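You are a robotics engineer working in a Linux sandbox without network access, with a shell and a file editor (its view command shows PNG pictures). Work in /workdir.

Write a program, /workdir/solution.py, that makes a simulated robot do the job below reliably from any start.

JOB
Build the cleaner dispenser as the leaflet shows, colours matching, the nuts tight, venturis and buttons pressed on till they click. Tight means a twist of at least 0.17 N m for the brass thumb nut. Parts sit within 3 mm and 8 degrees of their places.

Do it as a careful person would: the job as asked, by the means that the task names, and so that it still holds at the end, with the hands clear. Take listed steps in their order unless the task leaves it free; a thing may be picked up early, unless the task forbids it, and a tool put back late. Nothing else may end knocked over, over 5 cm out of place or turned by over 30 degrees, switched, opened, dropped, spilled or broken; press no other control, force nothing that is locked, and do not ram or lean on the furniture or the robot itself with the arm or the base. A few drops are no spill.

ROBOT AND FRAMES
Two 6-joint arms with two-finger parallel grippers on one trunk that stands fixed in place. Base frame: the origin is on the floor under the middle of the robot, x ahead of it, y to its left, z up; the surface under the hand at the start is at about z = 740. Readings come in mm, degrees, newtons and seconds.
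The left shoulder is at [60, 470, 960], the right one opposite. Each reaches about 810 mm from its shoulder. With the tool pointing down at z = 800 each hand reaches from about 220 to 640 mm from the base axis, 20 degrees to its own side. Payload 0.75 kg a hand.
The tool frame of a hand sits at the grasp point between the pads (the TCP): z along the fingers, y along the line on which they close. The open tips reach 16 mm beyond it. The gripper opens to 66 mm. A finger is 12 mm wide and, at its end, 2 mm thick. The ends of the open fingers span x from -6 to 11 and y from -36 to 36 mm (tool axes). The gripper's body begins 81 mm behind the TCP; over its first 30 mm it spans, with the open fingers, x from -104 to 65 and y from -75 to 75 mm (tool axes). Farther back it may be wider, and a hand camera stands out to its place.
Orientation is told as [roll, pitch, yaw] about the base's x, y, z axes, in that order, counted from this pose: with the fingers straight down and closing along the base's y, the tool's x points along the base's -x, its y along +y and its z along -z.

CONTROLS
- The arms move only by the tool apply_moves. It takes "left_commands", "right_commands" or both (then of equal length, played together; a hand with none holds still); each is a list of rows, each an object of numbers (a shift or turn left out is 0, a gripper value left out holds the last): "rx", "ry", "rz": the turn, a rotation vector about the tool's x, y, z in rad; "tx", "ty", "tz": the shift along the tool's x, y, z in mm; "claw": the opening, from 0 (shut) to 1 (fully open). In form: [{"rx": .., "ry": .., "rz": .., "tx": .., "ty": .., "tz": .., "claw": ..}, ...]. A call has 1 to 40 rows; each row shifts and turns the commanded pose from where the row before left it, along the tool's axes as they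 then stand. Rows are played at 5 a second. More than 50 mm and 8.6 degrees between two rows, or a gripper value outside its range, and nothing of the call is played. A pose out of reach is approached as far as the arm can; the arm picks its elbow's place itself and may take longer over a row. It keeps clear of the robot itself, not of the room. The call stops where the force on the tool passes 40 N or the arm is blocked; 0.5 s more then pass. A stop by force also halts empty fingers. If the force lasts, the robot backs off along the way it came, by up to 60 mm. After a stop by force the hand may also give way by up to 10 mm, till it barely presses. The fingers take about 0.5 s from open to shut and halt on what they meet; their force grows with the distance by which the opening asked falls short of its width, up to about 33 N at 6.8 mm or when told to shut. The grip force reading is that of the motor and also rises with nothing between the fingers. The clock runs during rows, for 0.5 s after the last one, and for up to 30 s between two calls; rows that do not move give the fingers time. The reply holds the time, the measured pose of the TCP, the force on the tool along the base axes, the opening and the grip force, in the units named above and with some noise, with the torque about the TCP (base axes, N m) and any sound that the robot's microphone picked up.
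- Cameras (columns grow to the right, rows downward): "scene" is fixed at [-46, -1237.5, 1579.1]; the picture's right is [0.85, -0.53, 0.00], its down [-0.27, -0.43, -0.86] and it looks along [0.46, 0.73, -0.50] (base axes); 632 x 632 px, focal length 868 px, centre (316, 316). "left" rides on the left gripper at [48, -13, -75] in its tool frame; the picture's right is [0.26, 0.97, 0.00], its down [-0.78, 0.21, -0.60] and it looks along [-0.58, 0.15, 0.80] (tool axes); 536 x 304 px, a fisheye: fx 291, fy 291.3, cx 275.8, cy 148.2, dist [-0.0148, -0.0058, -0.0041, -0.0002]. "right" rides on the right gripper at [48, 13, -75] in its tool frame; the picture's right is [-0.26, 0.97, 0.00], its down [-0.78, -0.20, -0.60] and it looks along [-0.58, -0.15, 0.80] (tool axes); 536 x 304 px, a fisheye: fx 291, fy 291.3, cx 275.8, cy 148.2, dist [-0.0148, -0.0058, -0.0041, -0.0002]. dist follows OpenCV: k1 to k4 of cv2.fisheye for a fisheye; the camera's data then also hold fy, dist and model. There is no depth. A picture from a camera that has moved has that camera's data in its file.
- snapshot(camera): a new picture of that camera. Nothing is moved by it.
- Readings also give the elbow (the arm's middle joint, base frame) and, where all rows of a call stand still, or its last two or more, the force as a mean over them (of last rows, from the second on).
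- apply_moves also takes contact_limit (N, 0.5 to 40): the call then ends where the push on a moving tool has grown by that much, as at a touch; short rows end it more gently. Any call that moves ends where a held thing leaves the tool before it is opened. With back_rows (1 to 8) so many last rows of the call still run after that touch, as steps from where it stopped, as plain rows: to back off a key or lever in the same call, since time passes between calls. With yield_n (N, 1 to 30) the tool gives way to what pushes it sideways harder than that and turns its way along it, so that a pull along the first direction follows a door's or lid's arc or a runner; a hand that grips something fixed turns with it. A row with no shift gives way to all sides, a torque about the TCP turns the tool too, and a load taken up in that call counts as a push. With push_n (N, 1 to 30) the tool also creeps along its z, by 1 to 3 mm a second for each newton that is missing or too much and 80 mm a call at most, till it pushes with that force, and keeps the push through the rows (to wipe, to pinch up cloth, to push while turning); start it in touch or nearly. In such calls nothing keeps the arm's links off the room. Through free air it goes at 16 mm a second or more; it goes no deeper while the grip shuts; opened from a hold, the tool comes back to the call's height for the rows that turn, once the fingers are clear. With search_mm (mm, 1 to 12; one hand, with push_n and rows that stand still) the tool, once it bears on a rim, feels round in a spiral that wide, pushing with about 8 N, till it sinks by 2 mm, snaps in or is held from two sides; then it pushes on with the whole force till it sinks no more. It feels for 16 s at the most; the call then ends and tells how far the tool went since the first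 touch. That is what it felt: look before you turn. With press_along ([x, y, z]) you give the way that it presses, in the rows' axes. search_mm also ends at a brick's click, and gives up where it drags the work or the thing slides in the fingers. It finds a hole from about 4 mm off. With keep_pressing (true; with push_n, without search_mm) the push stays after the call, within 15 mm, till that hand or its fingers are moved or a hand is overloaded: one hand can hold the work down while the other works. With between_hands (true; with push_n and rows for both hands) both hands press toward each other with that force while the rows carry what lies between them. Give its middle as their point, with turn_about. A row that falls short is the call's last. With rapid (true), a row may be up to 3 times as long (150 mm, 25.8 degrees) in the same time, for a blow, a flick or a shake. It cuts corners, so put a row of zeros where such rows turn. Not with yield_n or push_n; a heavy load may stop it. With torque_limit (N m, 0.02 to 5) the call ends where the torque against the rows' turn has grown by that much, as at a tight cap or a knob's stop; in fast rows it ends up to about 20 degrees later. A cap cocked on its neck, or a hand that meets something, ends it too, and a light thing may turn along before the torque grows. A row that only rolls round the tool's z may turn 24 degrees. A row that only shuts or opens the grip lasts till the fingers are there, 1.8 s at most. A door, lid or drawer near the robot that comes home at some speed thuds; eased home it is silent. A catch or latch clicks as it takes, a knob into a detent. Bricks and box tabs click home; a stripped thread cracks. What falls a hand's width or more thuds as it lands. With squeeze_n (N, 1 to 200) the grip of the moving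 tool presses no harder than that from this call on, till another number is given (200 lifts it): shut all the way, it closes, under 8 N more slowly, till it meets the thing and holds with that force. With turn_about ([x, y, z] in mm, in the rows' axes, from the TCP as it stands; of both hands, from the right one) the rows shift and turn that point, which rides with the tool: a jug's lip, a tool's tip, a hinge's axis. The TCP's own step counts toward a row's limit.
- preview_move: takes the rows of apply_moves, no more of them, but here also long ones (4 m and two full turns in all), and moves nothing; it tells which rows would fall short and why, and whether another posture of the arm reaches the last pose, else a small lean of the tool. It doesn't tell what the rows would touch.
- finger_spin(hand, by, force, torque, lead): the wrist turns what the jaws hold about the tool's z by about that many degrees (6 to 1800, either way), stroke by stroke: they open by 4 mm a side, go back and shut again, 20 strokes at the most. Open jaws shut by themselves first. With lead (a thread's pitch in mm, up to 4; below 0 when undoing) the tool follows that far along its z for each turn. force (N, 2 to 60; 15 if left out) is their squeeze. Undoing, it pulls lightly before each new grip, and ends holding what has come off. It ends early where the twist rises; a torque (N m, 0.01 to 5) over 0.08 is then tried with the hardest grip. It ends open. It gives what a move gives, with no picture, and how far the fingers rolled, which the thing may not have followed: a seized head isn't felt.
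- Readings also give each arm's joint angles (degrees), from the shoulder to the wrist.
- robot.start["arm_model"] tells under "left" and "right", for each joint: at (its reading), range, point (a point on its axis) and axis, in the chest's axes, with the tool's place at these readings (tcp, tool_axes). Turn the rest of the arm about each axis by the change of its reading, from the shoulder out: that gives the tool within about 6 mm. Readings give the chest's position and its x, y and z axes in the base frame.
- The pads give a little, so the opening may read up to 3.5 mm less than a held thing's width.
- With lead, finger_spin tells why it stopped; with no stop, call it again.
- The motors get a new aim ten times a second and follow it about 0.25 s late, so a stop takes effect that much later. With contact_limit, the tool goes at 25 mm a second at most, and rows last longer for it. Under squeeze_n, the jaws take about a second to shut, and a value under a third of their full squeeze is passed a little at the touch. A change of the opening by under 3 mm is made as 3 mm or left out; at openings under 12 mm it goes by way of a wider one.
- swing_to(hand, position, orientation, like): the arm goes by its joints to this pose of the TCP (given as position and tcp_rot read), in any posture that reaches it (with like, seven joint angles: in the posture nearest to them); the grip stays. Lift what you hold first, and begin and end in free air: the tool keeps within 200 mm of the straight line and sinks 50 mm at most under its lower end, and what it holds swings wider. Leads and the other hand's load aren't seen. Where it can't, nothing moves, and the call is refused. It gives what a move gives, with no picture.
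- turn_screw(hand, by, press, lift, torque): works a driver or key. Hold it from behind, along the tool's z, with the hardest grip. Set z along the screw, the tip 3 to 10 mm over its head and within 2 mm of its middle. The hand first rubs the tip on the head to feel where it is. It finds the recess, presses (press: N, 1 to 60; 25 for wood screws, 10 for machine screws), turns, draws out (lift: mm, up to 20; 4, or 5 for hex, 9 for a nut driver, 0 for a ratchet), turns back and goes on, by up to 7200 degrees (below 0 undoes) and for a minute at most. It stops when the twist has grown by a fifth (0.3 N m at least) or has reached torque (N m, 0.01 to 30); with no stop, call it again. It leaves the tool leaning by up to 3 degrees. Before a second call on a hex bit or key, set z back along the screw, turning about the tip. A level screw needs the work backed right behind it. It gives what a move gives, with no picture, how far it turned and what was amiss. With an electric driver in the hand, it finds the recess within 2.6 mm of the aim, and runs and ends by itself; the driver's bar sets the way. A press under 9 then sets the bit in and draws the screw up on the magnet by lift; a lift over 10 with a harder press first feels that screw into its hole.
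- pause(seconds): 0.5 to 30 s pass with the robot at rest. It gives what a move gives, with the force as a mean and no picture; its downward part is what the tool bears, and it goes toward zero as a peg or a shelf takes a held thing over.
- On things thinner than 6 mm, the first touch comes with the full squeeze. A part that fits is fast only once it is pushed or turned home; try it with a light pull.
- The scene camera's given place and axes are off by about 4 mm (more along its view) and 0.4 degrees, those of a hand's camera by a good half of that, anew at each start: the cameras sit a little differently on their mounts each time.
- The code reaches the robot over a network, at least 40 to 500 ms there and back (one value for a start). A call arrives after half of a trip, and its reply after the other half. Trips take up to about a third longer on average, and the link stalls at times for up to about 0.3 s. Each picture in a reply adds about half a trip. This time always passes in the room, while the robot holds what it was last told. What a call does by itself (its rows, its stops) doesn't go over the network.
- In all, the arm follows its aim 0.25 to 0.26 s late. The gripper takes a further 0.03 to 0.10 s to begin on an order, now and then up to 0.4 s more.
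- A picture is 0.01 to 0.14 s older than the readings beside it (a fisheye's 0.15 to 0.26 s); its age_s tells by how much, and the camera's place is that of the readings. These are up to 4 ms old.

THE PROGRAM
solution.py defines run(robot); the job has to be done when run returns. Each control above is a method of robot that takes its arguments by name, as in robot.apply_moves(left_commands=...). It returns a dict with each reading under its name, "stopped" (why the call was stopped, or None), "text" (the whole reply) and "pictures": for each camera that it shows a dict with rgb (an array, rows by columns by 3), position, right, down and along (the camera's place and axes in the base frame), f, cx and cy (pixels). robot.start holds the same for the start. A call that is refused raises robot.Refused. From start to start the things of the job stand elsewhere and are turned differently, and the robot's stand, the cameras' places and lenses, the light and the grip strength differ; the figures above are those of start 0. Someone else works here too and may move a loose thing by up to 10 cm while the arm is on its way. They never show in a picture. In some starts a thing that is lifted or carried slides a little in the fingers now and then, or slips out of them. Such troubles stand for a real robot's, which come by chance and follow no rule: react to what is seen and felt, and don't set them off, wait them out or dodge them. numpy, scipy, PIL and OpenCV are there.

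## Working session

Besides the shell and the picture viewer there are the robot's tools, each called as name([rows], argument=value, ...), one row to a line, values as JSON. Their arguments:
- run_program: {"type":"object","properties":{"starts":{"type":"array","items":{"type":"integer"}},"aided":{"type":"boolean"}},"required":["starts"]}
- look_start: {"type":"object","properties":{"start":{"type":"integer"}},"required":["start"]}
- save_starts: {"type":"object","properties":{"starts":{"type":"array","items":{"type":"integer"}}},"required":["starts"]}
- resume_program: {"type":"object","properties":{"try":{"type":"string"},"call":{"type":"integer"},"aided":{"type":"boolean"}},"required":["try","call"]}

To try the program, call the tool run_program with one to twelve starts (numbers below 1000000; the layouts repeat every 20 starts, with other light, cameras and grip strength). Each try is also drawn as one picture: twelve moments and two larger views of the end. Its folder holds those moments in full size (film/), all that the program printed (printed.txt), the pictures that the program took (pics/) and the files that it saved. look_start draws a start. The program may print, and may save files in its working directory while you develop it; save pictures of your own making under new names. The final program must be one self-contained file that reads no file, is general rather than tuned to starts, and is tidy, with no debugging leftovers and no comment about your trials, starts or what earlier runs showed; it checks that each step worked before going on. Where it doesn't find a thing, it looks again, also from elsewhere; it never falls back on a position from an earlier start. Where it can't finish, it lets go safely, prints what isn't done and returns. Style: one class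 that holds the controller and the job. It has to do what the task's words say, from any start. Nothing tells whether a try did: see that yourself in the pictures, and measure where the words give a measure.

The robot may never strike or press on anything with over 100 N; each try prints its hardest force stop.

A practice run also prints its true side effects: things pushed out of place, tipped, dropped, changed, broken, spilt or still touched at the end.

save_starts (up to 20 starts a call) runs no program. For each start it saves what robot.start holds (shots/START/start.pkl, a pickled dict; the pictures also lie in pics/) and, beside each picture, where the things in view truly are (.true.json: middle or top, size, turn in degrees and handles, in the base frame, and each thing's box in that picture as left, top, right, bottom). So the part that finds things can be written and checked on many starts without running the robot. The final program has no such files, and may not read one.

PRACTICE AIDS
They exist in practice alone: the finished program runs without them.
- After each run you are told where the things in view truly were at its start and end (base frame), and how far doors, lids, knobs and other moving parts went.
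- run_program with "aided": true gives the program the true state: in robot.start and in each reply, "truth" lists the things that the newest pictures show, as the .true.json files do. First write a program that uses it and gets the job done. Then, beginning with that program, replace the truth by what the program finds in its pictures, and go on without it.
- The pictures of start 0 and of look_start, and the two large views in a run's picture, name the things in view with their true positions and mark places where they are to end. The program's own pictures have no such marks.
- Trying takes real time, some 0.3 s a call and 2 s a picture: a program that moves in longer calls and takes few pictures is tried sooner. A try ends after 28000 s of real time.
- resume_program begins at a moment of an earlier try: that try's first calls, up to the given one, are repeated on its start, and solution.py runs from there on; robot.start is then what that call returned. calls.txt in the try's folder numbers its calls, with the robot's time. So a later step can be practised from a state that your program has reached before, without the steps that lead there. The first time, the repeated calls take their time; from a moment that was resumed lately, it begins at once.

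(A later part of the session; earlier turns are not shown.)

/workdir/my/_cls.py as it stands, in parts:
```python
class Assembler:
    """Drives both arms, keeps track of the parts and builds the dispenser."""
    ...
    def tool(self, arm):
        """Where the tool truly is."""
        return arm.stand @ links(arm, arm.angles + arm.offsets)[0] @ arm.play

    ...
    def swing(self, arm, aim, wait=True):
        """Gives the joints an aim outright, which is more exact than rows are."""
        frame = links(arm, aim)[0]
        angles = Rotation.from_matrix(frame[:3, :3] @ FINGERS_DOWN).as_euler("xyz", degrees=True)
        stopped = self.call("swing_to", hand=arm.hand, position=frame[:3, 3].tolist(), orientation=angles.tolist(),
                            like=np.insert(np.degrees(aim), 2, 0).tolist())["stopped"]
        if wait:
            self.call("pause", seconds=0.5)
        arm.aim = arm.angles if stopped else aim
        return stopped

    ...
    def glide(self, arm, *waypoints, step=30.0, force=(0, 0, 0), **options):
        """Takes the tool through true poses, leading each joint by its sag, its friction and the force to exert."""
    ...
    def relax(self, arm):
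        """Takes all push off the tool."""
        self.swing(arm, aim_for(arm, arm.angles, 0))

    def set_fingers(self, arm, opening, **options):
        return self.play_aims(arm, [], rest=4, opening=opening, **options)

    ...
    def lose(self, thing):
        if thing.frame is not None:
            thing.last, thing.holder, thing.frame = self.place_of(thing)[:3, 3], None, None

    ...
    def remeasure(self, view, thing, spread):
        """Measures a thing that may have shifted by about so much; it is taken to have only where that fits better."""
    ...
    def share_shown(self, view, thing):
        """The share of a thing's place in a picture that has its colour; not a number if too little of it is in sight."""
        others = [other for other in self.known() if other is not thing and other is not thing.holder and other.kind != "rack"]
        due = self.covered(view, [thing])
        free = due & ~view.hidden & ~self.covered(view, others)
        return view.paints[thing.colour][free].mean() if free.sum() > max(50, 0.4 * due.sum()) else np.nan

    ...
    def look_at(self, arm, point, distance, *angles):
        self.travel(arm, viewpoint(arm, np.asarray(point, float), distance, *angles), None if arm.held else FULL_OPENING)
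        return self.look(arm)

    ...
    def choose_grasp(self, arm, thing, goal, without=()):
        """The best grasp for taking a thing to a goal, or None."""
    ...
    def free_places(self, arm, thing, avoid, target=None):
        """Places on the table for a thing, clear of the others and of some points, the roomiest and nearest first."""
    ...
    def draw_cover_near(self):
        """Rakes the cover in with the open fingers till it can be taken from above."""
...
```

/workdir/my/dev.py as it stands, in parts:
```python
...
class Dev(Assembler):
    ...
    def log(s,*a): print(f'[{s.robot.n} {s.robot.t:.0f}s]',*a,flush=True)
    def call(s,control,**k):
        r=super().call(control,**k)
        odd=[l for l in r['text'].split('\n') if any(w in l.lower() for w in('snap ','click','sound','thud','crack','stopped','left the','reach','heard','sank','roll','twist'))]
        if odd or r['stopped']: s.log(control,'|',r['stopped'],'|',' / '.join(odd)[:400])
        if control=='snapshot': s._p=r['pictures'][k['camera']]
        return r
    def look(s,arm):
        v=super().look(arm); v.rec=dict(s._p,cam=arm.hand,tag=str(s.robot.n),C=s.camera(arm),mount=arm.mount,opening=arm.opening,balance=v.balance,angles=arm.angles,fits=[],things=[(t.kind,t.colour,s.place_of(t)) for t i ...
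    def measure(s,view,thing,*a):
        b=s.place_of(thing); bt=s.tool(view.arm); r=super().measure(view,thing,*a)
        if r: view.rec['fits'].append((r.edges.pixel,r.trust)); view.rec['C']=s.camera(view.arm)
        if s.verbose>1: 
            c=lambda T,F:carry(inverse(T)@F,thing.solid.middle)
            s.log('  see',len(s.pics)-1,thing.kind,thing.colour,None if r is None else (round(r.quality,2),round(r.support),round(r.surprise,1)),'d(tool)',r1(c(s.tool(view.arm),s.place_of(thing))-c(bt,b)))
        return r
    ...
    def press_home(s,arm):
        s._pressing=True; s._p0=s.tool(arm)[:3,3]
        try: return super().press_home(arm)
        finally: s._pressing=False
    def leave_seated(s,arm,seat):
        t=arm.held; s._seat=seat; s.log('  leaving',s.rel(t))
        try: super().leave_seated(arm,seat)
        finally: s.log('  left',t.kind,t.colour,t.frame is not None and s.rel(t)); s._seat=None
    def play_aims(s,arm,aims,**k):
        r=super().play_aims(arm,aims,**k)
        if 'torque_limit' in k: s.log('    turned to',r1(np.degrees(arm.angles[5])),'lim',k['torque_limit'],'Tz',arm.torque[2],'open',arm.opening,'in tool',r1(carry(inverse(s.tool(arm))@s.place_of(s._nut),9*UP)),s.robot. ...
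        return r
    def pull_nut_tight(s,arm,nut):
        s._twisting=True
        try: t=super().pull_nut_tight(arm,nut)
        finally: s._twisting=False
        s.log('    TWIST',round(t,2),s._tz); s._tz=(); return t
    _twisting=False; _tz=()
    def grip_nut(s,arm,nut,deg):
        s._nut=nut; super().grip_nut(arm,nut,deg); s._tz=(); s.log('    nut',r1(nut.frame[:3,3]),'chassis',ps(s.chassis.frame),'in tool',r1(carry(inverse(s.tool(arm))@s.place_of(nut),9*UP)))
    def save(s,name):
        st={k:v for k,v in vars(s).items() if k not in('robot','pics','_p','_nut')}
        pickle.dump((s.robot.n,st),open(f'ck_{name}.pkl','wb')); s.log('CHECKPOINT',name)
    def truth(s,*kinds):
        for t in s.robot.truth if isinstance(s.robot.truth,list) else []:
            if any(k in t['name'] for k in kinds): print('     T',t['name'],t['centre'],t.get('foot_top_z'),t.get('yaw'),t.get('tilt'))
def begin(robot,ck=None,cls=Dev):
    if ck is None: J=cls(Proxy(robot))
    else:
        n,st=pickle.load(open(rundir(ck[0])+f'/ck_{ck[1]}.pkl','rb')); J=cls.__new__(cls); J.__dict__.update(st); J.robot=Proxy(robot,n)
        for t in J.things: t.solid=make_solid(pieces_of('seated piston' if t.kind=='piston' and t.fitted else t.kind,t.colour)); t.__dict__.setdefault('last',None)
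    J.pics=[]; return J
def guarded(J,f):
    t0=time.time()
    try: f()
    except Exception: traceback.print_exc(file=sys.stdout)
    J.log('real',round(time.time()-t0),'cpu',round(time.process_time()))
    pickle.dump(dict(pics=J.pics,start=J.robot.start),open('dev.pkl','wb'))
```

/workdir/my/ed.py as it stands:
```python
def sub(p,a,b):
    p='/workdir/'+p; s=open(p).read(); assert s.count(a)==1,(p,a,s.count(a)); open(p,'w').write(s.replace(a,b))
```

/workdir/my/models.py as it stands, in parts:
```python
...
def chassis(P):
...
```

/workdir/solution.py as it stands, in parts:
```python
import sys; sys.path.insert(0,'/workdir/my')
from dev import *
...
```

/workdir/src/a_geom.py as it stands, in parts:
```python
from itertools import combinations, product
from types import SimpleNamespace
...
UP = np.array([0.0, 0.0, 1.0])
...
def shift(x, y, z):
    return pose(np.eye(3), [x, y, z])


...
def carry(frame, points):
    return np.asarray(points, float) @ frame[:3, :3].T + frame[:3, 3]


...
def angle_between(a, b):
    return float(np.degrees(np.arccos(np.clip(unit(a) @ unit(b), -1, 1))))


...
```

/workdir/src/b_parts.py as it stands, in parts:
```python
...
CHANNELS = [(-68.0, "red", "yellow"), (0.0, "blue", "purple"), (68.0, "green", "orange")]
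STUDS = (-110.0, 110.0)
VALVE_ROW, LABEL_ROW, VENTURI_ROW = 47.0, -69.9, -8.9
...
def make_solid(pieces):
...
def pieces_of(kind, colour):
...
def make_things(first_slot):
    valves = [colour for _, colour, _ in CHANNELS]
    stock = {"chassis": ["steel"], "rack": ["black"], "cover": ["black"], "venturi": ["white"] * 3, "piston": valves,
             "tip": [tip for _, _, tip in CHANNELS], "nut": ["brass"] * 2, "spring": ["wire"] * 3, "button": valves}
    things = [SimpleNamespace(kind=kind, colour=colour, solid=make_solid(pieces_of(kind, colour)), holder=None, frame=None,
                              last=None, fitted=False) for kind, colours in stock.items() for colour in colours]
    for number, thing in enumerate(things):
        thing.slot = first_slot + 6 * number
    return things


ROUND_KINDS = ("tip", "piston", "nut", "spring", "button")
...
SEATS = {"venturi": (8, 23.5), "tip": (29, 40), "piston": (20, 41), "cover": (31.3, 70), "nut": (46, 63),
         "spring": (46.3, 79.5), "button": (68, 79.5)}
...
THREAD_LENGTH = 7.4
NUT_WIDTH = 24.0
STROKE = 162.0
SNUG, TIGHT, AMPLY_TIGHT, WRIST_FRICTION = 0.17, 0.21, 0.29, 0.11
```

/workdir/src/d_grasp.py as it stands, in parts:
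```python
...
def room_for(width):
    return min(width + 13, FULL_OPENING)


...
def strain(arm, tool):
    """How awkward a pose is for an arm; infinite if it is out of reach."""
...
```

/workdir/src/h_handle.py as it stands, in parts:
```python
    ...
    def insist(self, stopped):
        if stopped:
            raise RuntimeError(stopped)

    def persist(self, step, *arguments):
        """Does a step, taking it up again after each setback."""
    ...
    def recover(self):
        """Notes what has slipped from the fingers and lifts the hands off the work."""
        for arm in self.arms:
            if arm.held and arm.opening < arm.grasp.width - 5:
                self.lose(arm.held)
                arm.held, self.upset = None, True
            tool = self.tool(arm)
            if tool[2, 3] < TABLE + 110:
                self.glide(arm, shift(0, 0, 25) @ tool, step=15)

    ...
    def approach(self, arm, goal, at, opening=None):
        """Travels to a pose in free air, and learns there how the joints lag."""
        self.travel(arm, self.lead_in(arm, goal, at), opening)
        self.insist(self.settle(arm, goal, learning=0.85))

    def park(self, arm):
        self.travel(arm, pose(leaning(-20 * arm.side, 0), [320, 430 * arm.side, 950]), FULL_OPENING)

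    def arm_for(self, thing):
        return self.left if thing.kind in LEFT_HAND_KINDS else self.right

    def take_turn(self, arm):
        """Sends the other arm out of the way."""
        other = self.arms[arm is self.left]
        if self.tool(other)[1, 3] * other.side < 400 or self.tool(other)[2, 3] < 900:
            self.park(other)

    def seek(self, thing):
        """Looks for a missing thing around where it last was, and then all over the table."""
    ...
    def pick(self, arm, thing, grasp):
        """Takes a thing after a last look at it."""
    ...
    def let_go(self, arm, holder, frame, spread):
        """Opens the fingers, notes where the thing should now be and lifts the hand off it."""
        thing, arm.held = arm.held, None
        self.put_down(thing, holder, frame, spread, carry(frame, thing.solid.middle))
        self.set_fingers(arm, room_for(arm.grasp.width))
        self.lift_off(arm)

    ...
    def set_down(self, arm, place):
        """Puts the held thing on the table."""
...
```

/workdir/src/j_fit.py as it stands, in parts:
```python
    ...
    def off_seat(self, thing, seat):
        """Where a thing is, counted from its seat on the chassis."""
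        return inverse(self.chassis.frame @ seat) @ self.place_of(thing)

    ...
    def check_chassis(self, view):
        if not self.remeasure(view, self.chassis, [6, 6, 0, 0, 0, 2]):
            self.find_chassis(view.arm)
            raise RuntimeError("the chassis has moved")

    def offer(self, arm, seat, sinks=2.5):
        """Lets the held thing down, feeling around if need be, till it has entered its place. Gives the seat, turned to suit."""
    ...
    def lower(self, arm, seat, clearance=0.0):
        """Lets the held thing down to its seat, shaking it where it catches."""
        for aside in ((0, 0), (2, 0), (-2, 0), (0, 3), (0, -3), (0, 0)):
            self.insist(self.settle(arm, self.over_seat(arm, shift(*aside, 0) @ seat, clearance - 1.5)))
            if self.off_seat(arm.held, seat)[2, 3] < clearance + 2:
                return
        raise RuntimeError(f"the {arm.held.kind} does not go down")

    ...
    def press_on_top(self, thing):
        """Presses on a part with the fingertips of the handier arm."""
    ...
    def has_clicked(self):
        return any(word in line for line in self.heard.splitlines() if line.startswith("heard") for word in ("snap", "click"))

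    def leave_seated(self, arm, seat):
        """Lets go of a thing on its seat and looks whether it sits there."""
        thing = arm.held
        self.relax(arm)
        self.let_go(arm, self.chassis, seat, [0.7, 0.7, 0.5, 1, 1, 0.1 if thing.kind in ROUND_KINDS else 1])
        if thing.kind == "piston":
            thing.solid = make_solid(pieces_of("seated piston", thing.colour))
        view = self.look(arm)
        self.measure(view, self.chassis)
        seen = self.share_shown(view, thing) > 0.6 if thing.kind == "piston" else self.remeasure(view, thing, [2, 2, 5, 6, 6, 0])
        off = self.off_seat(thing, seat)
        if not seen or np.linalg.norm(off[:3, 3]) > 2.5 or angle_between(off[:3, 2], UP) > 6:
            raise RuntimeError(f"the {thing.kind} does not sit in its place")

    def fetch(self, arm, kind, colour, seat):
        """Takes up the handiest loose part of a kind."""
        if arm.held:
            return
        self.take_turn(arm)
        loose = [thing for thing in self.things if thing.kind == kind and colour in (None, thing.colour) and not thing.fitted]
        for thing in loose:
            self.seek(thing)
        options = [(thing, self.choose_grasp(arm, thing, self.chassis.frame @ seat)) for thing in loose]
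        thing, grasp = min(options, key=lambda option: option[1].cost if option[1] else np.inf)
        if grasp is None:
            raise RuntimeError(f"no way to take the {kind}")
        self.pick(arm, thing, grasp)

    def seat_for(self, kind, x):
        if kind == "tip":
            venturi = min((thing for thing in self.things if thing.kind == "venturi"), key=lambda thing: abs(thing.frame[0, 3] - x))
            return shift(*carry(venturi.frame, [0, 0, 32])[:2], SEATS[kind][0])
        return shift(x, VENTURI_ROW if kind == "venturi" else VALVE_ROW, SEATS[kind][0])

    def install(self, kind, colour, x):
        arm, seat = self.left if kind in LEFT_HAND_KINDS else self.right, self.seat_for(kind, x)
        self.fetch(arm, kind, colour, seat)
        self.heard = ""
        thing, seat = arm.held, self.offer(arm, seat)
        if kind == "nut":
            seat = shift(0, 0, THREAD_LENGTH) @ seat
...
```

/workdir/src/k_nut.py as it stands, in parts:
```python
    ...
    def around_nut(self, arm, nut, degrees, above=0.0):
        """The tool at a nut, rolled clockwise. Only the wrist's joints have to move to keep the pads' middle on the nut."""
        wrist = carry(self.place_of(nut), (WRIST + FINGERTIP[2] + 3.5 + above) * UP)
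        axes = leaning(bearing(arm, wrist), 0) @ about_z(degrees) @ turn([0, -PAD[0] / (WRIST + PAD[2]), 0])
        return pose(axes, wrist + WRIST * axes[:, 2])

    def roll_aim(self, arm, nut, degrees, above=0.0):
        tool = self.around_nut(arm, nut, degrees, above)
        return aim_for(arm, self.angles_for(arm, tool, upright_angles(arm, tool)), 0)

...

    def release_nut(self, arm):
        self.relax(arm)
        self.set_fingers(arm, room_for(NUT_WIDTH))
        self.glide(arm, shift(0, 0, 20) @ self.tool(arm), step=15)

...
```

```bash
cd /workdir; df -h /workdir | tail -1; du -sh runs; cat > /tmp/e1.py <<'EOF'
import sys; sys.path.insert(0,'/workdir/my')
from ed import sub
s=open('/workdir/src/k_nut.py').read()
a=s.index('    def release_nut'); 
s=s[:a]+'''    def turn_nut(self, arm, nut, sweep, limit):
        """One stroke of the wrist, so many degrees to either side. Tells whether the twist has reached a limit (N m)."""
        self.grip_nut(arm, nut, -sweep)
        aims = [self.roll_aim(arm, nut, degrees) for degrees in np.linspace(-sweep, sweep, 41)[1:]]
        stopped = self.play_aims(arm, aims, rest=0, torque_limit=limit)
        reached = "torque" in (stopped or "") or arm.torque[2] > limit + WRIST_FRICTION
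        self.relax(arm)
        self.set_fingers(arm, room_for(NUT_WIDTH))
        self.glide(arm, shift(0, 0, 20) @ self.tool(arm), step=15)
        self.insist(not reached and stopped)
        return reached

    def tighten(self, nut):
        """Runs a nut down in long strokes, and pulls it tight in slow ones."""
        arm = min(self.arms, key=lambda arm: strain(arm, self.around_nut(arm, nut, 0)))
        self.take_turn(arm)
        self.approach(arm, self.around_nut(arm, nut, 0, 25), PAD, room_for(NUT_WIDTH))
        self.check_chassis(self.look(arm))
        for stroke in range(12):
            bears = self.turn_nut(arm, nut, LONG_STROKE, SNUG) or stroke > 7
            tight = bears and any(self.turn_nut(arm, nut, SLOW_STROKE, twist) for twist in TIGHT)
            if tight and nut.frame[2, 3] < SEATS["nut"][0] + 4:
                return
        raise RuntimeError("the nut does not get tight")
'''
open('/workdir/src/k_nut.py','w').write(s)
sub('src/b_parts.py','''STROKE = 162.0
SNUG, TIGHT, AMPLY_TIGHT, WRIST_FRICTION = 0.17, 0.21, 0.29, 0.11
''','''LONG_STROKE, SLOW_STROKE = 162.0, 27.0
SNUG, TIGHT, WRIST_FRICTION = 0.17, (0.26, 0.2), 0.11
STEPS = ([("venturi", "white", x) for x, _, _ in CHANNELS] + [("tip", colour, x) for x, _, colour in CHANNELS]
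         + [("piston", colour, x) for x, colour, _ in CHANNELS] + [("cover", "black", 0.0)] + [("nut", "brass", x) for x in STUDS]
         + [("spring", "wire", x) for x, _, _ in CHANNELS] + [("button", colour, x) for x, colour, _ in CHANNELS])
''')
sub('src/b_parts.py','last=None, fitted=False)','last=None, seated=False, fitted=False)')
s=open('/workdir/src/j_fit.py').read()
a=s.index('    def leave_seated')
s=s[:a]+'''    def leave_seated(self, arm, seat):
        """Lets go of a thing on its seat and looks whether it sits there."""
        thing = arm.held
        self.relax(arm)
        self.let_go(arm, self.chassis, seat, [0.7, 0.7, 0.5, 1, 1, 0.1 if thing.kind in ROUND_KINDS else 1])
        thing.solid = make_solid(pieces_of("seated piston" if thing.kind == "piston" else thing.kind, thing.colour))
        for swerve in (None, 35, -35):
            view = self.look(arm) if swerve is None else self.look_at(arm, carry(self.chassis.frame, seat[:3, 3]), 150, 5, swerve)
            self.measure(view, self.chassis)
            seen = self.share_shown(view, thing) > 0.6 if thing.kind == "piston" else self.remeasure(view, thing, [2, 2, 5, 6, 6, 0])
            off = self.off_seat(thing, seat)
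            thing.seated = bool(seen) and np.linalg.norm(off[:3, 3]) < 2.5 and angle_between(off[:3, 2], UP) < 6
            if thing.seated:
                return
        thing.solid = make_solid(pieces_of(thing.kind, thing.colour))
        if not self.remeasure(view, thing, [5, 5, 12, 12, 12, 5]):
            self.lose(thing)
            self.upset = True
        raise RuntimeError(f"the {thing.kind} does not sit in its place")

    def fetch(self, arm, parts, seat):
        """Takes up the handiest of some parts, or the one that lies amiss on the chassis."""
        amiss = [thing for thing in parts if thing.holder is self.chassis]
        if parts[0] is self.cover and not amiss:
            self.draw_cover_near()
        for thing in parts:
            self.seek(thing)
        options = [(thing, self.choose_grasp(arm, thing, self.chassis.frame @ seat)) for thing in amiss or parts]
        thing, grasp = min(options, key=lambda option: option[1].cost if option[1] else np.inf)
        if grasp is None:
            raise RuntimeError(f"no way to take the {thing.kind}")
        self.take_turn(arm)
        self.pick(arm, thing, grasp)

    def seat_for(self, kind, x):
        if kind == "tip":
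            venturi = min((thing for thing in self.things if thing.kind == "venturi"), key=lambda thing: abs(thing.frame[0, 3] - x))
            return shift(*carry(venturi.frame, [0, 0, 32])[:2], SEATS[kind][0])
        return shift(x, VENTURI_ROW if kind == "venturi" else VALVE_ROW, SEATS[kind][0] + THREAD_LENGTH * (kind == "nut"))

    def seat_part(self, parts, seat):
        """Brings one of some like parts to its seat."""
        arm = self.arm_for(parts[0])
        if not arm.held:
            self.fetch(arm, parts, seat)
        self.heard = ""
        seat = self.offer(arm, seat)
        self.lower(arm, seat)
        if arm.held.kind in PRESS_POINTS and arm.grasp.tilt < 10:
            self.press_home(arm)
        self.leave_seated(arm, seat)

    def install(self, kind, colour, x):
        """One step of the leaflet."""
        parts = [thing for thing in self.things if (thing.kind, thing.colour) == (kind, colour) and not thing.fitted]
        if not any(thing.seated for thing in parts):
            self.seat_part(parts, self.seat_for(kind, x))
        thing = max(parts, key=lambda thing: thing.seated)
        if kind in PRESS_POINTS and not self.has_clicked():
            self.press_on_top(thing)
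            self.insist(not self.has_clicked() and f"the {kind} has not clicked")
        if kind == "nut":
            self.tighten(thing)
        thing.fitted = True
'''
open('/workdir/src/j_fit.py','w').write(s)
open('/workdir/src/l_build.py','w').write('''
    # ------------------------------------------------------------ the job

    def build(self):
        steps = list(STEPS)
        try:
            self.persist(self.get_ready)
            self.persist(self.draw_chassis_near)
            for arm in self.arms:
                self.persist(self.calibrate, arm, CALIBRATION_VIEWS[1:3])
            while steps:
                self.persist(self.install, *steps[0])
                steps.pop(0)
            print("The dispenser is built.")
        except RuntimeError as failure:
            print(f"Stopped: {failure}. Not done:", ", ".join(f"{colour} {kind}" for kind, colour, _ in steps))
        for arm in self.arms:
            with suppress(RuntimeError):
                self.persist(self.retire, arm)

    def retire(self, arm):
        """Puts down what a hand still holds and takes it off the work."""
        if arm.held:
            self.take_turn(arm)
            self.set_down(arm, self.free_places(arm, arm.held, np.empty((0, 3)))[0])
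        self.park(arm)
''')
sub('src/a_geom.py','from itertools import','from contextlib import suppress\nfrom itertools import')
sub('src/h_handle.py','''        for arm in self.arms:
            if arm.held and arm.opening''','''        self.call("pause", seconds=0.5)
        for arm in self.arms:
            if arm.held and arm.opening''')
# dev harness
s=open('/workdir/my/dev.py').read()
a=s.index('    def pull_nut_tight'); b=s.index('    _twisting=False; _tz=()')
s=s[:a]+s[b:]
s=s.replace("    def save(s,name):",'''    def persist(s,step,*a):
        name=step.__name__+''.join('_'+str(getattr(x,'hand',x)) for x in a if not isinstance(x,list))
        s.log('STEP',name); r=super().persist(step,*a); s.save(name); return r
    def recover(s):
        s.log('RECOVER',[(a.hand,a.opening,a.held and a.held.kind) for a in s.arms],'pic',len(s.pics)); super().recover()
    def save(s,name):''')
s=s.replace("s.log('CHECKPOINT',name)","s.log('CK',name,'pic',len(s.pics))")
s=s.replace("if t.kind=='piston' and t.fitted","if t.kind=='piston' and (t.fitted or getattr(t,'seated',0))").replace("t.__dict__.setdefault('last',None)","t.__dict__.setdefault('last',None); t.__dict__.setdefault('seated',t.fitted)")
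open('/workdir/my/dev.py','w').write(s)
EOF
python3 /tmp/e1.py
cat > my/build.py <<'EOF'
import glob,sys
src=lambda p:[open(f).read() for f in sorted(glob.glob('/workdir/src/'+p))]
text='"""Builds the cleaner dispenser with two arms, guided by the hand cameras."""\n\n'
text+='\n\n\n'.join(s.strip('\n') for s in src('[a-d]_*.py'))+'\n\n\n'
text+='\n\n'.join(s.strip('\n') for s in src('[e-y]_*.py'))+'\n\n\ndef run(robot):\n    Assembler(robot).build()\n'
compile(text,'solution','exec')
open(sys.argv[1] if len(sys.argv)>1 else '/workdir/solution.py','w').write(text); print(text.count('\n'),'lines')
EOF
python3 my/build.py /tmp/sol.py
cat > my/whole.py <<'EOF'
import sys; sys.path.insert(0,'/workdir/my')
from dev import *
def run(robot):
    J=begin(robot); J.verbose=2
    guarded(J,J.build)
EOF
cp my/whole.py solution.py; cd my; python3 -c "import dev"
```

```text
/dev/vda        252G  2.1G   80G   3% /
481M	runs
1753 lines
```

run_program(starts=[0,1], aided=true)

```text
start 0: the program ran to its end; ended at 2128 s after 1178 calls; force stops 0; side effects: none; picture: runs/041_start0/film.png
truly, at the start (base frame, mm): dispenser chassis middle [560.0, -93.0, 771.0], turned -79.0 degrees; red piston middle [632.0, 95.0, 770.0], turned 80.0 degrees; yellow metering tip middle [676.0, 148.0, 758.0], turned 89.0 degrees; return spring middle [371.0, -312.0, 751.0], turned 88.0 degrees; blue piston middle [520.0, 115.0, 770.0], turned 84.0 degrees; purple metering tip middle [678.0, 228.0, 758.0], turned 89.0 degrees; return spring middle [528.0, -299.0, 751.0], turned 90.0 degrees; green piston middle [581.0, 111.0, 770.0], turned 85.0 degrees; orange metering tip middle [677.0, 188.0, 758.0], turned 89.0 degrees; return spring middle [370.0, -356.0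, 751.0], turned 64.0 degrees; valve cover middle [679.0, -482.0, 747.0], turned -86.0 degrees; venturi middle [391.0, 62.0, 756.0], turned -94.0 degrees; red push button middle [415.0, -413.0, 749.0], turned 101.0 degrees; venturi middle [437.0, 118.0, 756.0], turned -96.0 degrees; blue push button middle [481.0, -299.0, 749.0], turned 74.0 degrees; venturi middle [475.0, 206.0, 756.0], turned -55.0 degrees
truly, at the end (base frame, mm): dispenser chassis middle [292.0, -90.0, 771.0], turned -77.0 degrees; red piston middle [323.0, -21.0, 790.0], turned 48.0 degrees; yellow metering tip middle [268.0, -34.0, 785.0], turned 42.0 degrees; return spring middle [322.0, -21.0, 797.0], turned 118.0 degrees; blue piston middle [338.0, -87.0, 790.0], turned 49.0 degrees; purple metering tip middle [283.0, -100.0, 785.0], turned 58.0 degrees; green piston middle [353.0, -154.0, 790.0], turned 54.0 degrees; orange metering tip middle [299.0, -167.0, 785.0], turned 44.0 degrees; return spring middle [370.0, -356.0, 751.0], turned 64.0 degrees; valve cover middle [338.0, -88.0, 778.0], turned 103.0 degrees; venturi middle [292.0, -168.0, 764.0], turned -78.0 degrees; red push button middle [415.0, -413.0, 749.0], turned 101.0 degrees; venturi middle [262.0, -35.0, 764.0], turned -77.0 degrees; blue push button middle [481.0, -299.0, 749.0], turned 74.0 degrees; venturi middle [277.0, -102.0, 764.0], turned -77.0 degrees; green push button middle [530.0, -425.0, 749.0], turned 106.0 degrees
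0]
[1126 2053s]   see 136 chassis steel (0.62, 194, 0.4) d(tool) [-0.1, 0.2, 0.1]
[1129 2058s]     settle miss [0.0, -0.4, 0.4] rel [0.4, -0.1, 36.6, 3.7, 3.2, -0.1]
[1131 2060s]     settle miss [0.2, 0.3, 0.2] rel [-0.3, 0.2, 27.4, 2.5, 2.4, 0.0]
[1133 2062s]     settle miss [0.3, 0.4, 4.6] rel [-0.3, 0.3, 3.1, -0.1, 0.1, 0.0]
[1135 2065s]     settle miss [0.0, 2.4, 4.5] rel [-0.4, 0.6, 3.0, 0.1, 0.2, 0.0]
[1137 2067s]     settle miss [1.2, -0.8, 4.4] rel [-0.9, 1.0, 2.9, -0.1, -0.2, -0.0]
[1139 2069s]     settle miss [-2.1, 0.5, 4.4] rel [-1.0, 1.1, 3.0, -0.1, -0.1, 0.1]
[1141 2072s]     settle miss [2.5, 1.1, 4.5] rel [-0.5, -0.2, 2.9, 0.2, 0.3, 0.0]
[1143 2074s]     settle miss [0.2, 1.6, 4.5] rel [-1.6, 0.6, 3.0, 0.2, 0.2, 0.0]
setback: the spring does not go down
[1143 2074s] RECOVER [('left', 66.1, None), ('right', 15.4, 'spring')] pic 137
[1148 2082s]     settle miss [-0.1, 0.4, -0.3] rel [-0.4, -0.0, 41.9, 4.1, 3.6, 0.0]
[1149 2082s]   see 137 spring wire (0.57, 24, 0.5) d(tool) [0.0, 0.0, -0.0]
[1149 2082s]   see 137 chassis steel (0.62, 192, 1.0) d(tool) [-0.2, -0.1, 0.1]
[1152 2087s]     settle miss [0.4, -0.4, 0.0] rel [0.4, 0.3, 36.2, 3.7, 3.0, -0.1]
[1154 2089s]     settle miss [1.0, 0.7, 0.1] rel [-0.5, 1.1, 27.3, 2.8, 2.2, -0.1]
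[1156 2092s]     settle miss [0.7, 0.6, 4.3] rel [-0.4, 0.9, 2.8, 0.3, 0.1, -0.0]
[1158 2094s]     settle miss [0.4, 2.5, 4.2] rel [-0.4, 1.0, 2.7, 0.5, 0.3, -0.0]
[1160 2096s]     settle miss [1.3, -1.3, 4.5] rel [-0.4, 0.9, 3.0, -0.0, -0.1, -0.1]
[1162 2099s]     settle miss [-2.0, 0.3, 4.5] rel [-0.8, 1.1, 3.0, -0.2, -0.1, 0.1]
[1164 2101s]     settle miss [2.0, 0.8, 4.4] rel [-0.3, -0.8, 2.9, 0.6, 0.3, -0.1]
[1166 2103s]     settle miss [0.2, 1.5, 4.3] rel [-1.4, 0.6, 2.8, 0.4, 0.1, -0.1]
setback: the spring does not go down
[1166 2103s] RECOVER [('left', 66.1, None), ('right', 15.4, 'spring')] pic 138
Stopped: the spring does not go down. Not done: wire spring, wire spring, red button, blue button, green button
[1168 2106s] STEP retire_left
[1169 2108s] CK retire_left pic 138
[1169 2108s] STEP retire_right
[1169 2108s] set_down [440.0, -75.0, 740.0, 0.0, 0.0]
[1171 2112s]   see 138 spring wire (0.7, 30, 0.6) d(tool) [2.4, 0.4, -4.7]
[1174 2117s]     settle miss [-1.5, 4.8, 9.2] rel [10.9, 94.9, -37.6, 0.3, 0.3, 1.6]
[1177 2122s]   see 139 spring wire (0.79, 35, 1.3) d(tool) [-0.2, -1.0, 0.5]
[1177 2122s]   lies [439.3, -70.8, 740.0, 30.3, 0.0]
[1178 2128s] CK retire_right pic 140
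[1178 2128s] real 2949 cpu 97

start 1: the program ran to its end; ended at 1537 s after 1004 calls; force stops 0; side effects: none; picture: runs/041_start1/film.png
truly, at the start (base frame, mm): dispenser chassis middle [553.0, 7.0, 771.0], turned -82.0 degrees; red piston middle [579.0, 262.0, 770.0], turned 108.0 degrees; yellow metering tip middle [675.0, 242.0, 758.0], turned 82.0 degrees; return spring middle [362.0, -127.0, 751.0], turned 126.0 degrees; blue piston middle [625.0, 341.0, 770.0], turned 87.0 degrees; purple metering tip middle [686.0, 321.0, 758.0], turned 82.0 degrees; return spring middle [407.0, -221.0, 751.0], turned 72.0 degrees; green piston middle [531.0, 212.0, 770.0], turned 94.0 degrees; orange metering tip middle [681.0, 282.0, 758.0], turned 82.0 degrees; return spring middle [514.0, -250.0, 751.0], turned 118.0 degrees; valve cover middle [669.0, -335.0, 747.0], turned -90.0 degrees; venturi middle [368.0, 140.0, 756.0], turned -84.0 degrees; red push button middle [545.0, -371.0, 749.0], turned 91.0 degrees; venturi middle [428.0, 199.0, 756.0], turned -94.0 degrees; blue push button middle [410.0, -171.0, 749.0], turned 115.0 degrees; venturi middle [402.0, 318.0, 756.0], turned -126.0 degrees
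truly, at the end (base frame, mm): dispenser chassis middle [285.0, -80.0, 771.0], turned -92.0 degrees; red piston middle [331.0, -21.0, 790.0], turned 61.0 degrees; yellow metering tip middle [276.0, -20.0, 785.0], turned 20.0 degrees; return spring middle [433.0, -89.0, 751.0], turned 103.0 degrees; blue piston middle [330.0, -89.0, 790.0], turned 40.0 degrees; purple metering tip middle [274.0, -88.0, 785.0], turned 21.0 degrees; return spring middle [330.0, -21.0, 797.0], turned 99.0 degrees; green piston middle [327.0, -157.0, 790.0], turned 62.0 degrees; orange metering tip middle [271.0, -155.0, 785.0], turned 20.0 degrees; return spring middle [514.0, -250.0, 751.0], turned 118.0 degrees; valve cover middle [329.0, -89.0, 778.0], turned -92.0 degrees; venturi middle [265.0, -156.0, 764.0], turned -91.0 degrees; red push button middle [545.0, -371.0, 749.0], turned 91.0 degrees; venturi middle [267.0, -88.0, 764.0], turned -91.0 degrees; blue push button middle [462.0, -317.0, 749.0], turned 86.0 degrees; venturi middle [269.0, -20.0, 764.0], turned -92.0 degrees
ool) [0.0, 0.0, -0.1]
[952 1474s]   see 115 chassis steel (0.7, 190, 0.4) d(tool) [0.0, -0.2, 0.1]
[955 1478s]     settle miss [0.1, 0.7, 0.5] rel [-0.7, 0.1, 36.7, 2.8, 3.6, -0.0]
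[957 1480s]     settle miss [-0.1, 0.6, -0.3] rel [-0.6, -0.1, 26.9, 2.1, 3.1, 0.0]
[959 1482s]     settle miss [-0.2, 0.5, 5.5] rel [-0.5, -0.2, 4.0, 0.2, 0.2, 0.0]
[961 1484s]     settle miss [0.0, 2.5, 5.4] rel [-0.5, 0.0, 3.9, 0.3, 0.4, 0.0]
[963 1486s]     settle miss [0.2, -1.0, 5.5] rel [-1.0, 0.2, 4.0, -0.1, -0.2, -0.1]
[965 1488s]     settle miss [-2.5, 1.1, 5.4] rel [-1.1, 0.4, 3.9, -0.0, 0.1, 0.2]
[967 1489s]     settle miss [3.2, 0.9, 5.4] rel [-1.1, 0.2, 3.8, 0.5, 0.5, -0.5]
[969 1491s]     settle miss [0.3, 1.1, 5.4] rel [-1.2, 0.3, 3.9, 0.2, 0.3, -0.1]
setback: the spring does not go down
[969 1491s] RECOVER [('left', 66.1, None), ('right', 15.2, 'spring')] pic 116
[974 1498s]     settle miss [0.1, 0.0, 0.0] rel [-0.1, 0.1, 42.2, 3.1, 4.8, -0.2]
[975 1498s]   see 116 spring wire (0.65, 25, 0.4) d(tool) [-0.0, 0.0, -0.0]
[975 1498s]   see 116 chassis steel (0.71, 212, 0.5) d(tool) [-0.2, 0.0, -0.0]
[978 1502s]     settle miss [0.2, 0.2, 0.0] rel [-0.2, 0.2, 36.2, 2.8, 3.8, 0.3]
[980 1504s]     settle miss [0.1, -0.2, 0.2] rel [0.2, 0.1, 27.4, 2.2, 2.6, 0.3]
[982 1506s]     settle miss [-0.4, 0.4, 5.1] rel [-0.4, -0.4, 3.6, -0.0, -0.1, 0.1]
[984 1508s]     settle miss [-0.3, 2.3, 5.1] rel [-0.3, -0.4, 3.6, 0.2, 0.2, 0.2]
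[986 1510s]     settle miss [0.1, -1.0, 5.0] rel [-1.0, 0.1, 3.5, 0.0, -0.2, -0.4]
[988 1512s]     settle miss [-2.6, 1.1, 5.0] rel [-1.0, 0.3, 3.5, -0.0, -0.1, -0.1]
[990 1514s]     settle miss [2.9, 0.8, 5.0] rel [-0.9, -0.0, 3.5, 0.5, 0.3, -0.3]
[992 1516s]     settle miss [0.1, 1.0, 5.0] rel [-1.0, 0.1, 3.5, 0.2, 0.0, -0.2]
setback: the spring does not go down
[992 1516s] RECOVER [('left', 66.1, None), ('right', 15.2, 'spring')] pic 117
Stopped: the spring does not go down. Not done: wire spring, wire spring, red button, blue button, green button
[994 1518s] STEP retire_left
[995 1520s] CK retire_left pic 117
[995 1520s] STEP retire_right
[995 1520s] set_down [440.0, -90.0, 740.0, 0.0, 0.0]
[997 1524s]   see 117 spring wire (0.67, 28, 2.0) d(tool) [-0.0, 0.0, 0.1]
[1000 1528s]     settle miss [-0.6, 2.1, 4.2] rel [-2.4, 104.2, -42.6, -0.0, 0.4, -28.6]
[1003 1531s]   see 118 spring wire (0.76, 32, 1.7) d(tool) [-0.1, 0.5, 0.7]
[1003 1531s]   lies [439.1, -87.4, 739.9, -14.8, 0.0]
[1004 1537s] CK retire_right pic 119
[1004 1537s] real 2374 cpu 79
```

```bash
cd /workdir; for r in runs/041_start0 runs/041_start1; do echo == $r; grep -E "STEP|setback|RECOVER|snap|stopped|Trace" $r/printed.txt | cut -c1-150 | sed 's/| stopped.*| /| /' ; done
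```

```text
== runs/041_start0
[0 0s] STEP get_ready
[43 98s] STEP draw_chassis_near
setback: the chassis does not come to its place
[130 273s] RECOVER [('left', 65.8, None), ('right', 66.1, None)] pic 31
setback: the chassis does not come to its place
[201 413s] RECOVER [('left', 65.8, None), ('right', 66.1, None)] pic 41
setback: the chassis does not come to its place
[272 553s] RECOVER [('left', 65.8, None), ('right', 66.1, None)] pic 51
[329 666s] STEP calibrate_left
[334 681s] STEP calibrate_right
[339 695s] STEP install_venturi_white_-68.0
[370 744s] pause | None | heard: snap
[375 751s] STEP install_venturi_white_0.0
[400 791s] swing_to | None | heard: snap
[406 799s] STEP install_venturi_white_68.0
[461 885s] swing_to | None | heard: snap
[465 891s] STEP install_tip_yellow_-68.0
[493 939s] STEP install_tip_purple_0.0
[517 980s] STEP install_tip_orange_68.0
[547 1028s] STEP install_piston_red_-68.0
[574 1070s] STEP install_piston_blue_0.0
[601 1110s] STEP install_piston_green_68.0
[628 1151s] STEP install_cover_black_0.0
[683 1252s] STEP install_nut_brass_-110.0
[792 1496s] apply_moves | stopped in 
[804 1514s] apply_moves | stopped in r
[808 1520s] STEP install_nut_brass_110.0
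[924 1780s] apply_moves | stopped in
[936 1800s] apply_moves | stopped in 
[940 1806s] STEP install_spring_wire_-68.0
[964 1842s] STEP install_spring_wire_0.0
setback: the spring does not go down
[993 1885s] RECOVER [('left', 66.1, None), ('right', 15.4, 'spring')] pic 131
setback: the spring does not go down
[1019 1918s] RECOVER [('left', 66.1, None), ('right', 15.4, 'spring')] pic 132
setback: the spring does not go down
[1042 1947s] RECOVER [('left', 66.1, None), ('right', 15.4, 'spring')] pic 133
setback: the spring does not go down
[1071 1983s] RECOVER [('left', 66.1, None), ('right', 15.4, 'spring')] pic 134
setback: the spring does not go down
[1097 2015s] RECOVER [('left', 66.1, None), ('right', 15.4, 'spring')] pic 135
setback: the spring does not go down
[1120 2045s] RECOVER [('left', 66.1, None), ('right', 15.4, 'spring')] pic 136
setback: the spring does not go down
[1143 2074s] RECOVER [('left', 66.1, None), ('right', 15.4, 'spring')] pic 137
setback: the spring does not go down
[1166 2103s] RECOVER [('left', 66.1, None), ('right', 15.4, 'spring')] pic 138
[1168 2106s] STEP retire_left
[1169 2108s] STEP retire_right
== runs/041_start1
[0 0s] STEP get_ready
[47 95s] STEP draw_chassis_near
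[123 222s] STEP calibrate_left
[128 236s] STEP calibrate_right
[133 249s] STEP install_venturi_white_-68.0
[157 283s] swing_to | None | heard: snap
[163 290s] STEP install_venturi_white_0.0
[183 319s] swing_to | None | heard: snap
[189 326s] STEP install_venturi_white_68.0
[234 388s] swing_to | None | heard: snap
[238 394s] STEP install_tip_yellow_-68.0
[263 432s] STEP install_tip_purple_0.0
[290 471s] STEP install_tip_orange_68.0
[323 518s] STEP install_piston_red_-68.0
[347 552s] STEP install_piston_blue_0.0
[374 590s] STEP install_piston_green_68.0
[401 627s] STEP install_cover_black_0.0
[471 735s] STEP install_nut_brass_-110.0
[597 968s] apply_moves | stopped in r
[609 984s] apply_moves | stopped in ro
[613 990s] STEP install_nut_brass_110.0
[722 1214s] apply_moves | stopped in
[734 1235s] apply_moves | stopped in
[738 1240s] STEP install_spring_wire_-68.0
[762 1270s] STEP install_spring_wire_0.0
setback: the spring does not go down
[794 1309s] RECOVER [('left', 66.1, None), ('right', 15.6, 'spring')] pic 109
setback: the spring does not go down
[817 1334s] RECOVER [('left', 66.1, None), ('right', 15.6, 'spring')] pic 110
setback: the spring does not go down
[840 1358s] RECOVER [('left', 66.1, None), ('right', 15.6, 'spring')] pic 111
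setback: the spring does not go down
[894 1412s] RECOVER [('left', 66.1, None), ('right', 15.2, 'spring')] pic 113
setback: the spring does not go down
[920 1440s] RECOVER [('left', 66.1, None), ('right', 15.2, 'spring')] pic 114
setback: the spring does not go down
[946 1467s] RECOVER [('left', 66.1, None), ('right', 15.2, 'spring')] pic 115
setback: the spring does not go down
[969 1491s] RECOVER [('left', 66.1, None), ('right', 15.2, 'spring')] pic 116
setback: the spring does not go down
[992 1516s] RECOVER [('left', 66.1, None), ('right', 15.2, 'spring')] pic 117
[994 1518s] STEP retire_left
[995 1520s] STEP retire_right
```

```bash
cd /workdir; ls runs/041_start0 | head -40; ls runs/041_start0/pics | head -5; for r in runs/041_start0 runs/041_start1; do echo == $r; awk '/STEP install_spring_wire_-68/{f=1} /setback/{if(f)exit} f' $r/printed.txt | cut -c1-150 ; done
```

```text
calls.txt
ck_calibrate_left.pkl
ck_calibrate_right.pkl
ck_draw_chassis_near.pkl
ck_get_ready.pkl
ck_install_cover_black_0.0.pkl
ck_install_nut_brass_-110.0.pkl
ck_install_nut_brass_110.0.pkl
ck_install_piston_blue_0.0.pkl
ck_install_piston_green_68.0.pkl
ck_install_piston_red_-68.0.pkl
ck_install_spring_wire_-68.0.pkl
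ck_install_tip_orange_68.0.pkl
ck_install_tip_purple_0.0.pkl
ck_install_tip_yellow_-68.0.pkl
ck_install_venturi_white_-68.0.pkl
ck_install_venturi_white_0.0.pkl
ck_install_venturi_white_68.0.pkl
ck_retire_left.pkl
ck_retire_right.pkl
dev.pkl
film
film.png
pics
printed.txt
solution.py
000_left.json
000_left.png
000_right.json
000_right.png
000_scene.json
== runs/041_start0
[940 1806s] STEP install_spring_wire_-68.0
[940 1806s] pick right spring wire [380.1, -304.9, 740.0, -0.0, 0.0] tilt 0 w 16.4 cost 0.0
[943 1812s]     settle miss [0.7, -0.1, -0.8]
[944 1812s]   see 126 spring wire (0.68, 39, 0.5) d(tool) [0.1, -0.3, 0.3]
[947 1817s]     settle miss [-0.5, 0.1, 0.8]
[948 1819s]   held 15.7 pt [3.2, 0.0, 12.8]
[951 1826s]     settle miss [0.7, 1.0, 3.5] rel [-1.0, 1.0, 45.7, 4.1, 4.5, 0.0]
[952 1826s]   see 127 spring wire (0.55, 22, 0.2) d(tool) [-0.8, -0.1, 0.2]
[952 1826s]   see 127 chassis steel (0.55, 94, 4.3) d(tool) [-0.0, -0.3, -0.3]
[955 1831s]     settle miss [-0.3, 0.2, 0.0] rel [-0.3, -0.2, 36.2, 3.2, 3.3, 0.0]
[957 1834s]     settle miss [-0.2, 0.4, 0.2] rel [-0.5, -0.1, 27.4, 2.5, 2.5, 0.0]
[959 1836s]     settle miss [0.2, 0.6, 1.2] rel [-0.6, 0.3, -0.3, 0.2, 0.0, 0.0]
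[959 1836s]   leaving [-0.6, 0.3, -0.3, 0.2, 0.0, 0.0]
[964 1842s]   see 128 chassis steel (0.53, 97, 2.2) d(tool) [-0.2, -0.6, -0.2]
[964 1842s]   see 128 spring wire (0.75, 40, 5.3) d(tool) [-1.0, 0.5, -0.1]
[964 1842s]   left spring wire [-1.2, 0.6, 0.1, 1.5, 0.6, -0.0]
[964 1842s] CK install_spring_wire_-68.0 pic 129
[964 1842s] STEP install_spring_wire_0.0
[964 1842s] pick right spring wire [536.3, -290.5, 740.0, 0.0, 0.0] tilt 0 w 16.4 cost 0.0
[967 1851s]     settle miss [-0.4, -0.4, 0.2]
[968 1851s]   see 129 spring wire (0.7, 40, 0.2) d(tool) [0.7, 0.3, 0.0]
[971 1856s]     settle miss [0.7, 0.3, 0.4]
[972 1857s]   held 15.4 pt [4.4, 0.0, 12.4]
[975 1864s]     settle miss [-0.4, 0.6, -1.2] rel [-0.6, -0.3, 41.0, 4.1, 3.4, 0.2]
[976 1864s]   see 130 spring wire (0.72, 30, 3.1) d(tool) [0.5, 0.2, -2.8]
[976 1864s]   see 130 chassis steel (0.55, 174, 2.9) d(tool) [-0.5, -0.5, 0.1]
[979 1869s]     settle miss [-0.3, -0.2, -0.2] rel [0.1, -0.3, 36.0, 3.7, 3.0, 0.1]
[981 1872s]     settle miss [0.2, 0.3, 0.2] rel [-0.2, 0.2, 27.4, 2.6, 2.2, 0.1]
[983 1874s]     settle miss [-0.7, 0.7, 4.7] rel [-0.8, -0.5, 3.2, -0.1, 0.2, 0.0]
[985 1876s]     settle miss [-0.9, 2.7, 4.6] rel [-0.9, -0.3, 3.1, -0.2, 0.4, -0.1]
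[987 1878s]     settle miss [0.2, -0.9, 5.0] rel [-1.0, -0.1, 3.5, -0.3, -0.2, -0.0]
[989 1881s]     settle miss [-3.0, 0.4, 5.0] rel [-1.1, 0.1, 3.5, -0.3, -0.2, 0.2]
[991 1883s]     settle miss [1.9, 1.2, 4.7] rel [-0.8, -0.8, 3.2, 0.3, 0.6, -0.2]
[993 1885s]     settle miss [-0.8, 1.0, 4.9] rel [-1.1, -0.6, 3.4, -0.3, 0.1, -0.2]
== runs/041_start1
[738 1240s] STEP install_spring_wire_-68.0
[738 1240s] pick right spring wire [424.3, -255.0, 740.0, -0.3, 0.0] tilt 0 w 16.4 cost 0.0
[741 1246s]     settle miss [1.7, -0.1, 1.5]
[742 1246s]   see 104 spring wire (0.71, 38, 0.3) d(tool) [-0.1, 0.1, 0.3]
[745 1250s]     settle miss [0.0, -0.3, 0.3]
[746 1251s]   held 15.6 pt [3.5, 0.0, 12.3]
[749 1258s]     settle miss [2.6, -0.4, 2.4] rel [0.3, 2.6, 44.6, 2.9, 5.0, 0.3]
[750 1258s]   see 105 spring wire (0.61, 23, 1.1) d(tool) [-0.5, -0.0, -0.3]
[750 1258s]   see 105 chassis steel (0.73, 78, 0.4) d(tool) [0.1, -0.1, -0.1]
[753 1261s]     settle miss [-0.4, 0.5, 0.1] rel [-0.5, -0.5, 36.3, 2.3, 4.1, 0.0]
[755 1263s]     settle miss [-0.6, 0.5, 0.7] rel [-0.5, -0.6, 27.9, 1.6, 2.9, -0.2]
[757 1265s]     settle miss [-0.5, 0.6, 1.7] rel [-0.6, -0.5, 0.2, 0.0, 0.1, -0.3]
[757 1265s]   leaving [-0.6, -0.5, 0.2, 0.0, 0.1, -0.3]
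[762 1270s]   see 106 chassis steel (0.6, 92, 0.6) d(tool) [0.1, -0.3, 0.1]
[762 1270s]   see 106 spring wire (0.69, 36, 4.8) d(tool) [-0.5, 1.0, 0.0]
[762 1270s]   left spring wire [-0.9, -0.3, 0.0, 1.5, 0.2, 0.0]
[762 1270s] CK install_spring_wire_-68.0 pic 107
[762 1270s] STEP install_spring_wire_0.0
[762 1270s] pick right spring wire [363.4, -269.8, 740.0, -14.9, 0.0] tilt 0 w 16.4 cost 0.0
[765 1278s]     settle miss [-2.5, 0.3, -2.4]
[766 1278s]   see 107 spring wire (0.69, 38, 0.1) d(tool) [0.2, 0.1, 0.2]
[769 1281s]     settle miss [0.1, -0.3, -0.7]
[770 1283s]   held 15.6 pt [3.5, 0.0, 11.3]
[773 1289s]     settle miss [1.1, 0.5, 1.8] rel [-0.6, 1.1, 44.0, 3.2, 4.5, 0.0]
[774 1289s]   see 108 spring wire (0.64, 26, 0.2) d(tool) [1.6, 0.6, -3.9]
[774 1289s]   see 108 chassis steel (0.68, 209, 0.8) d(tool) [-0.0, -0.4, -0.0]
[777 1293s]     settle miss [-0.4, 0.6, 1.0] rel [-0.6, -0.5, 37.2, 2.6, 4.2, 0.1]
[780 1296s]     settle miss [0.5, 0.2, 0.8] rel [-0.3, 0.5, 37.0, 2.8, 4.2, -0.0]
[782 1298s]     settle miss [-0.0, -0.3, -0.1] rel [0.3, -0.0, 27.1, 2.0, 2.9, -0.1]
[784 1300s]     settle miss [-0.2, 0.3, 5.8] rel [-0.3, -0.2, 4.3, 0.1, 0.1, -0.0]
[786 1302s]     settle miss [-0.1, 2.4, 5.7] rel [-0.4, -0.1, 4.2, 0.2, 0.3, -0.1]
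[788 1304s]     settle miss [0.0, -1.4, 5.7] rel [-0.5, 0.0, 4.2, -0.0, -0.1, -0.1]
[790 1305s]     settle miss [-2.7, 0.7, 5.7] rel [-0.7, 0.2, 4.2, -0.1, 0.0, 0.1]
[792 1307s]     settle miss [2.8, 0.4, 5.2] rel [-0.5, -0.2, 3.7, 0.2, 0.3, -0.6]
[794 1309s]     settle miss [0.1, 1.1, 5.2] rel [-1.1, 0.1, 3.7, 0.2, 0.2, -0.2]
```

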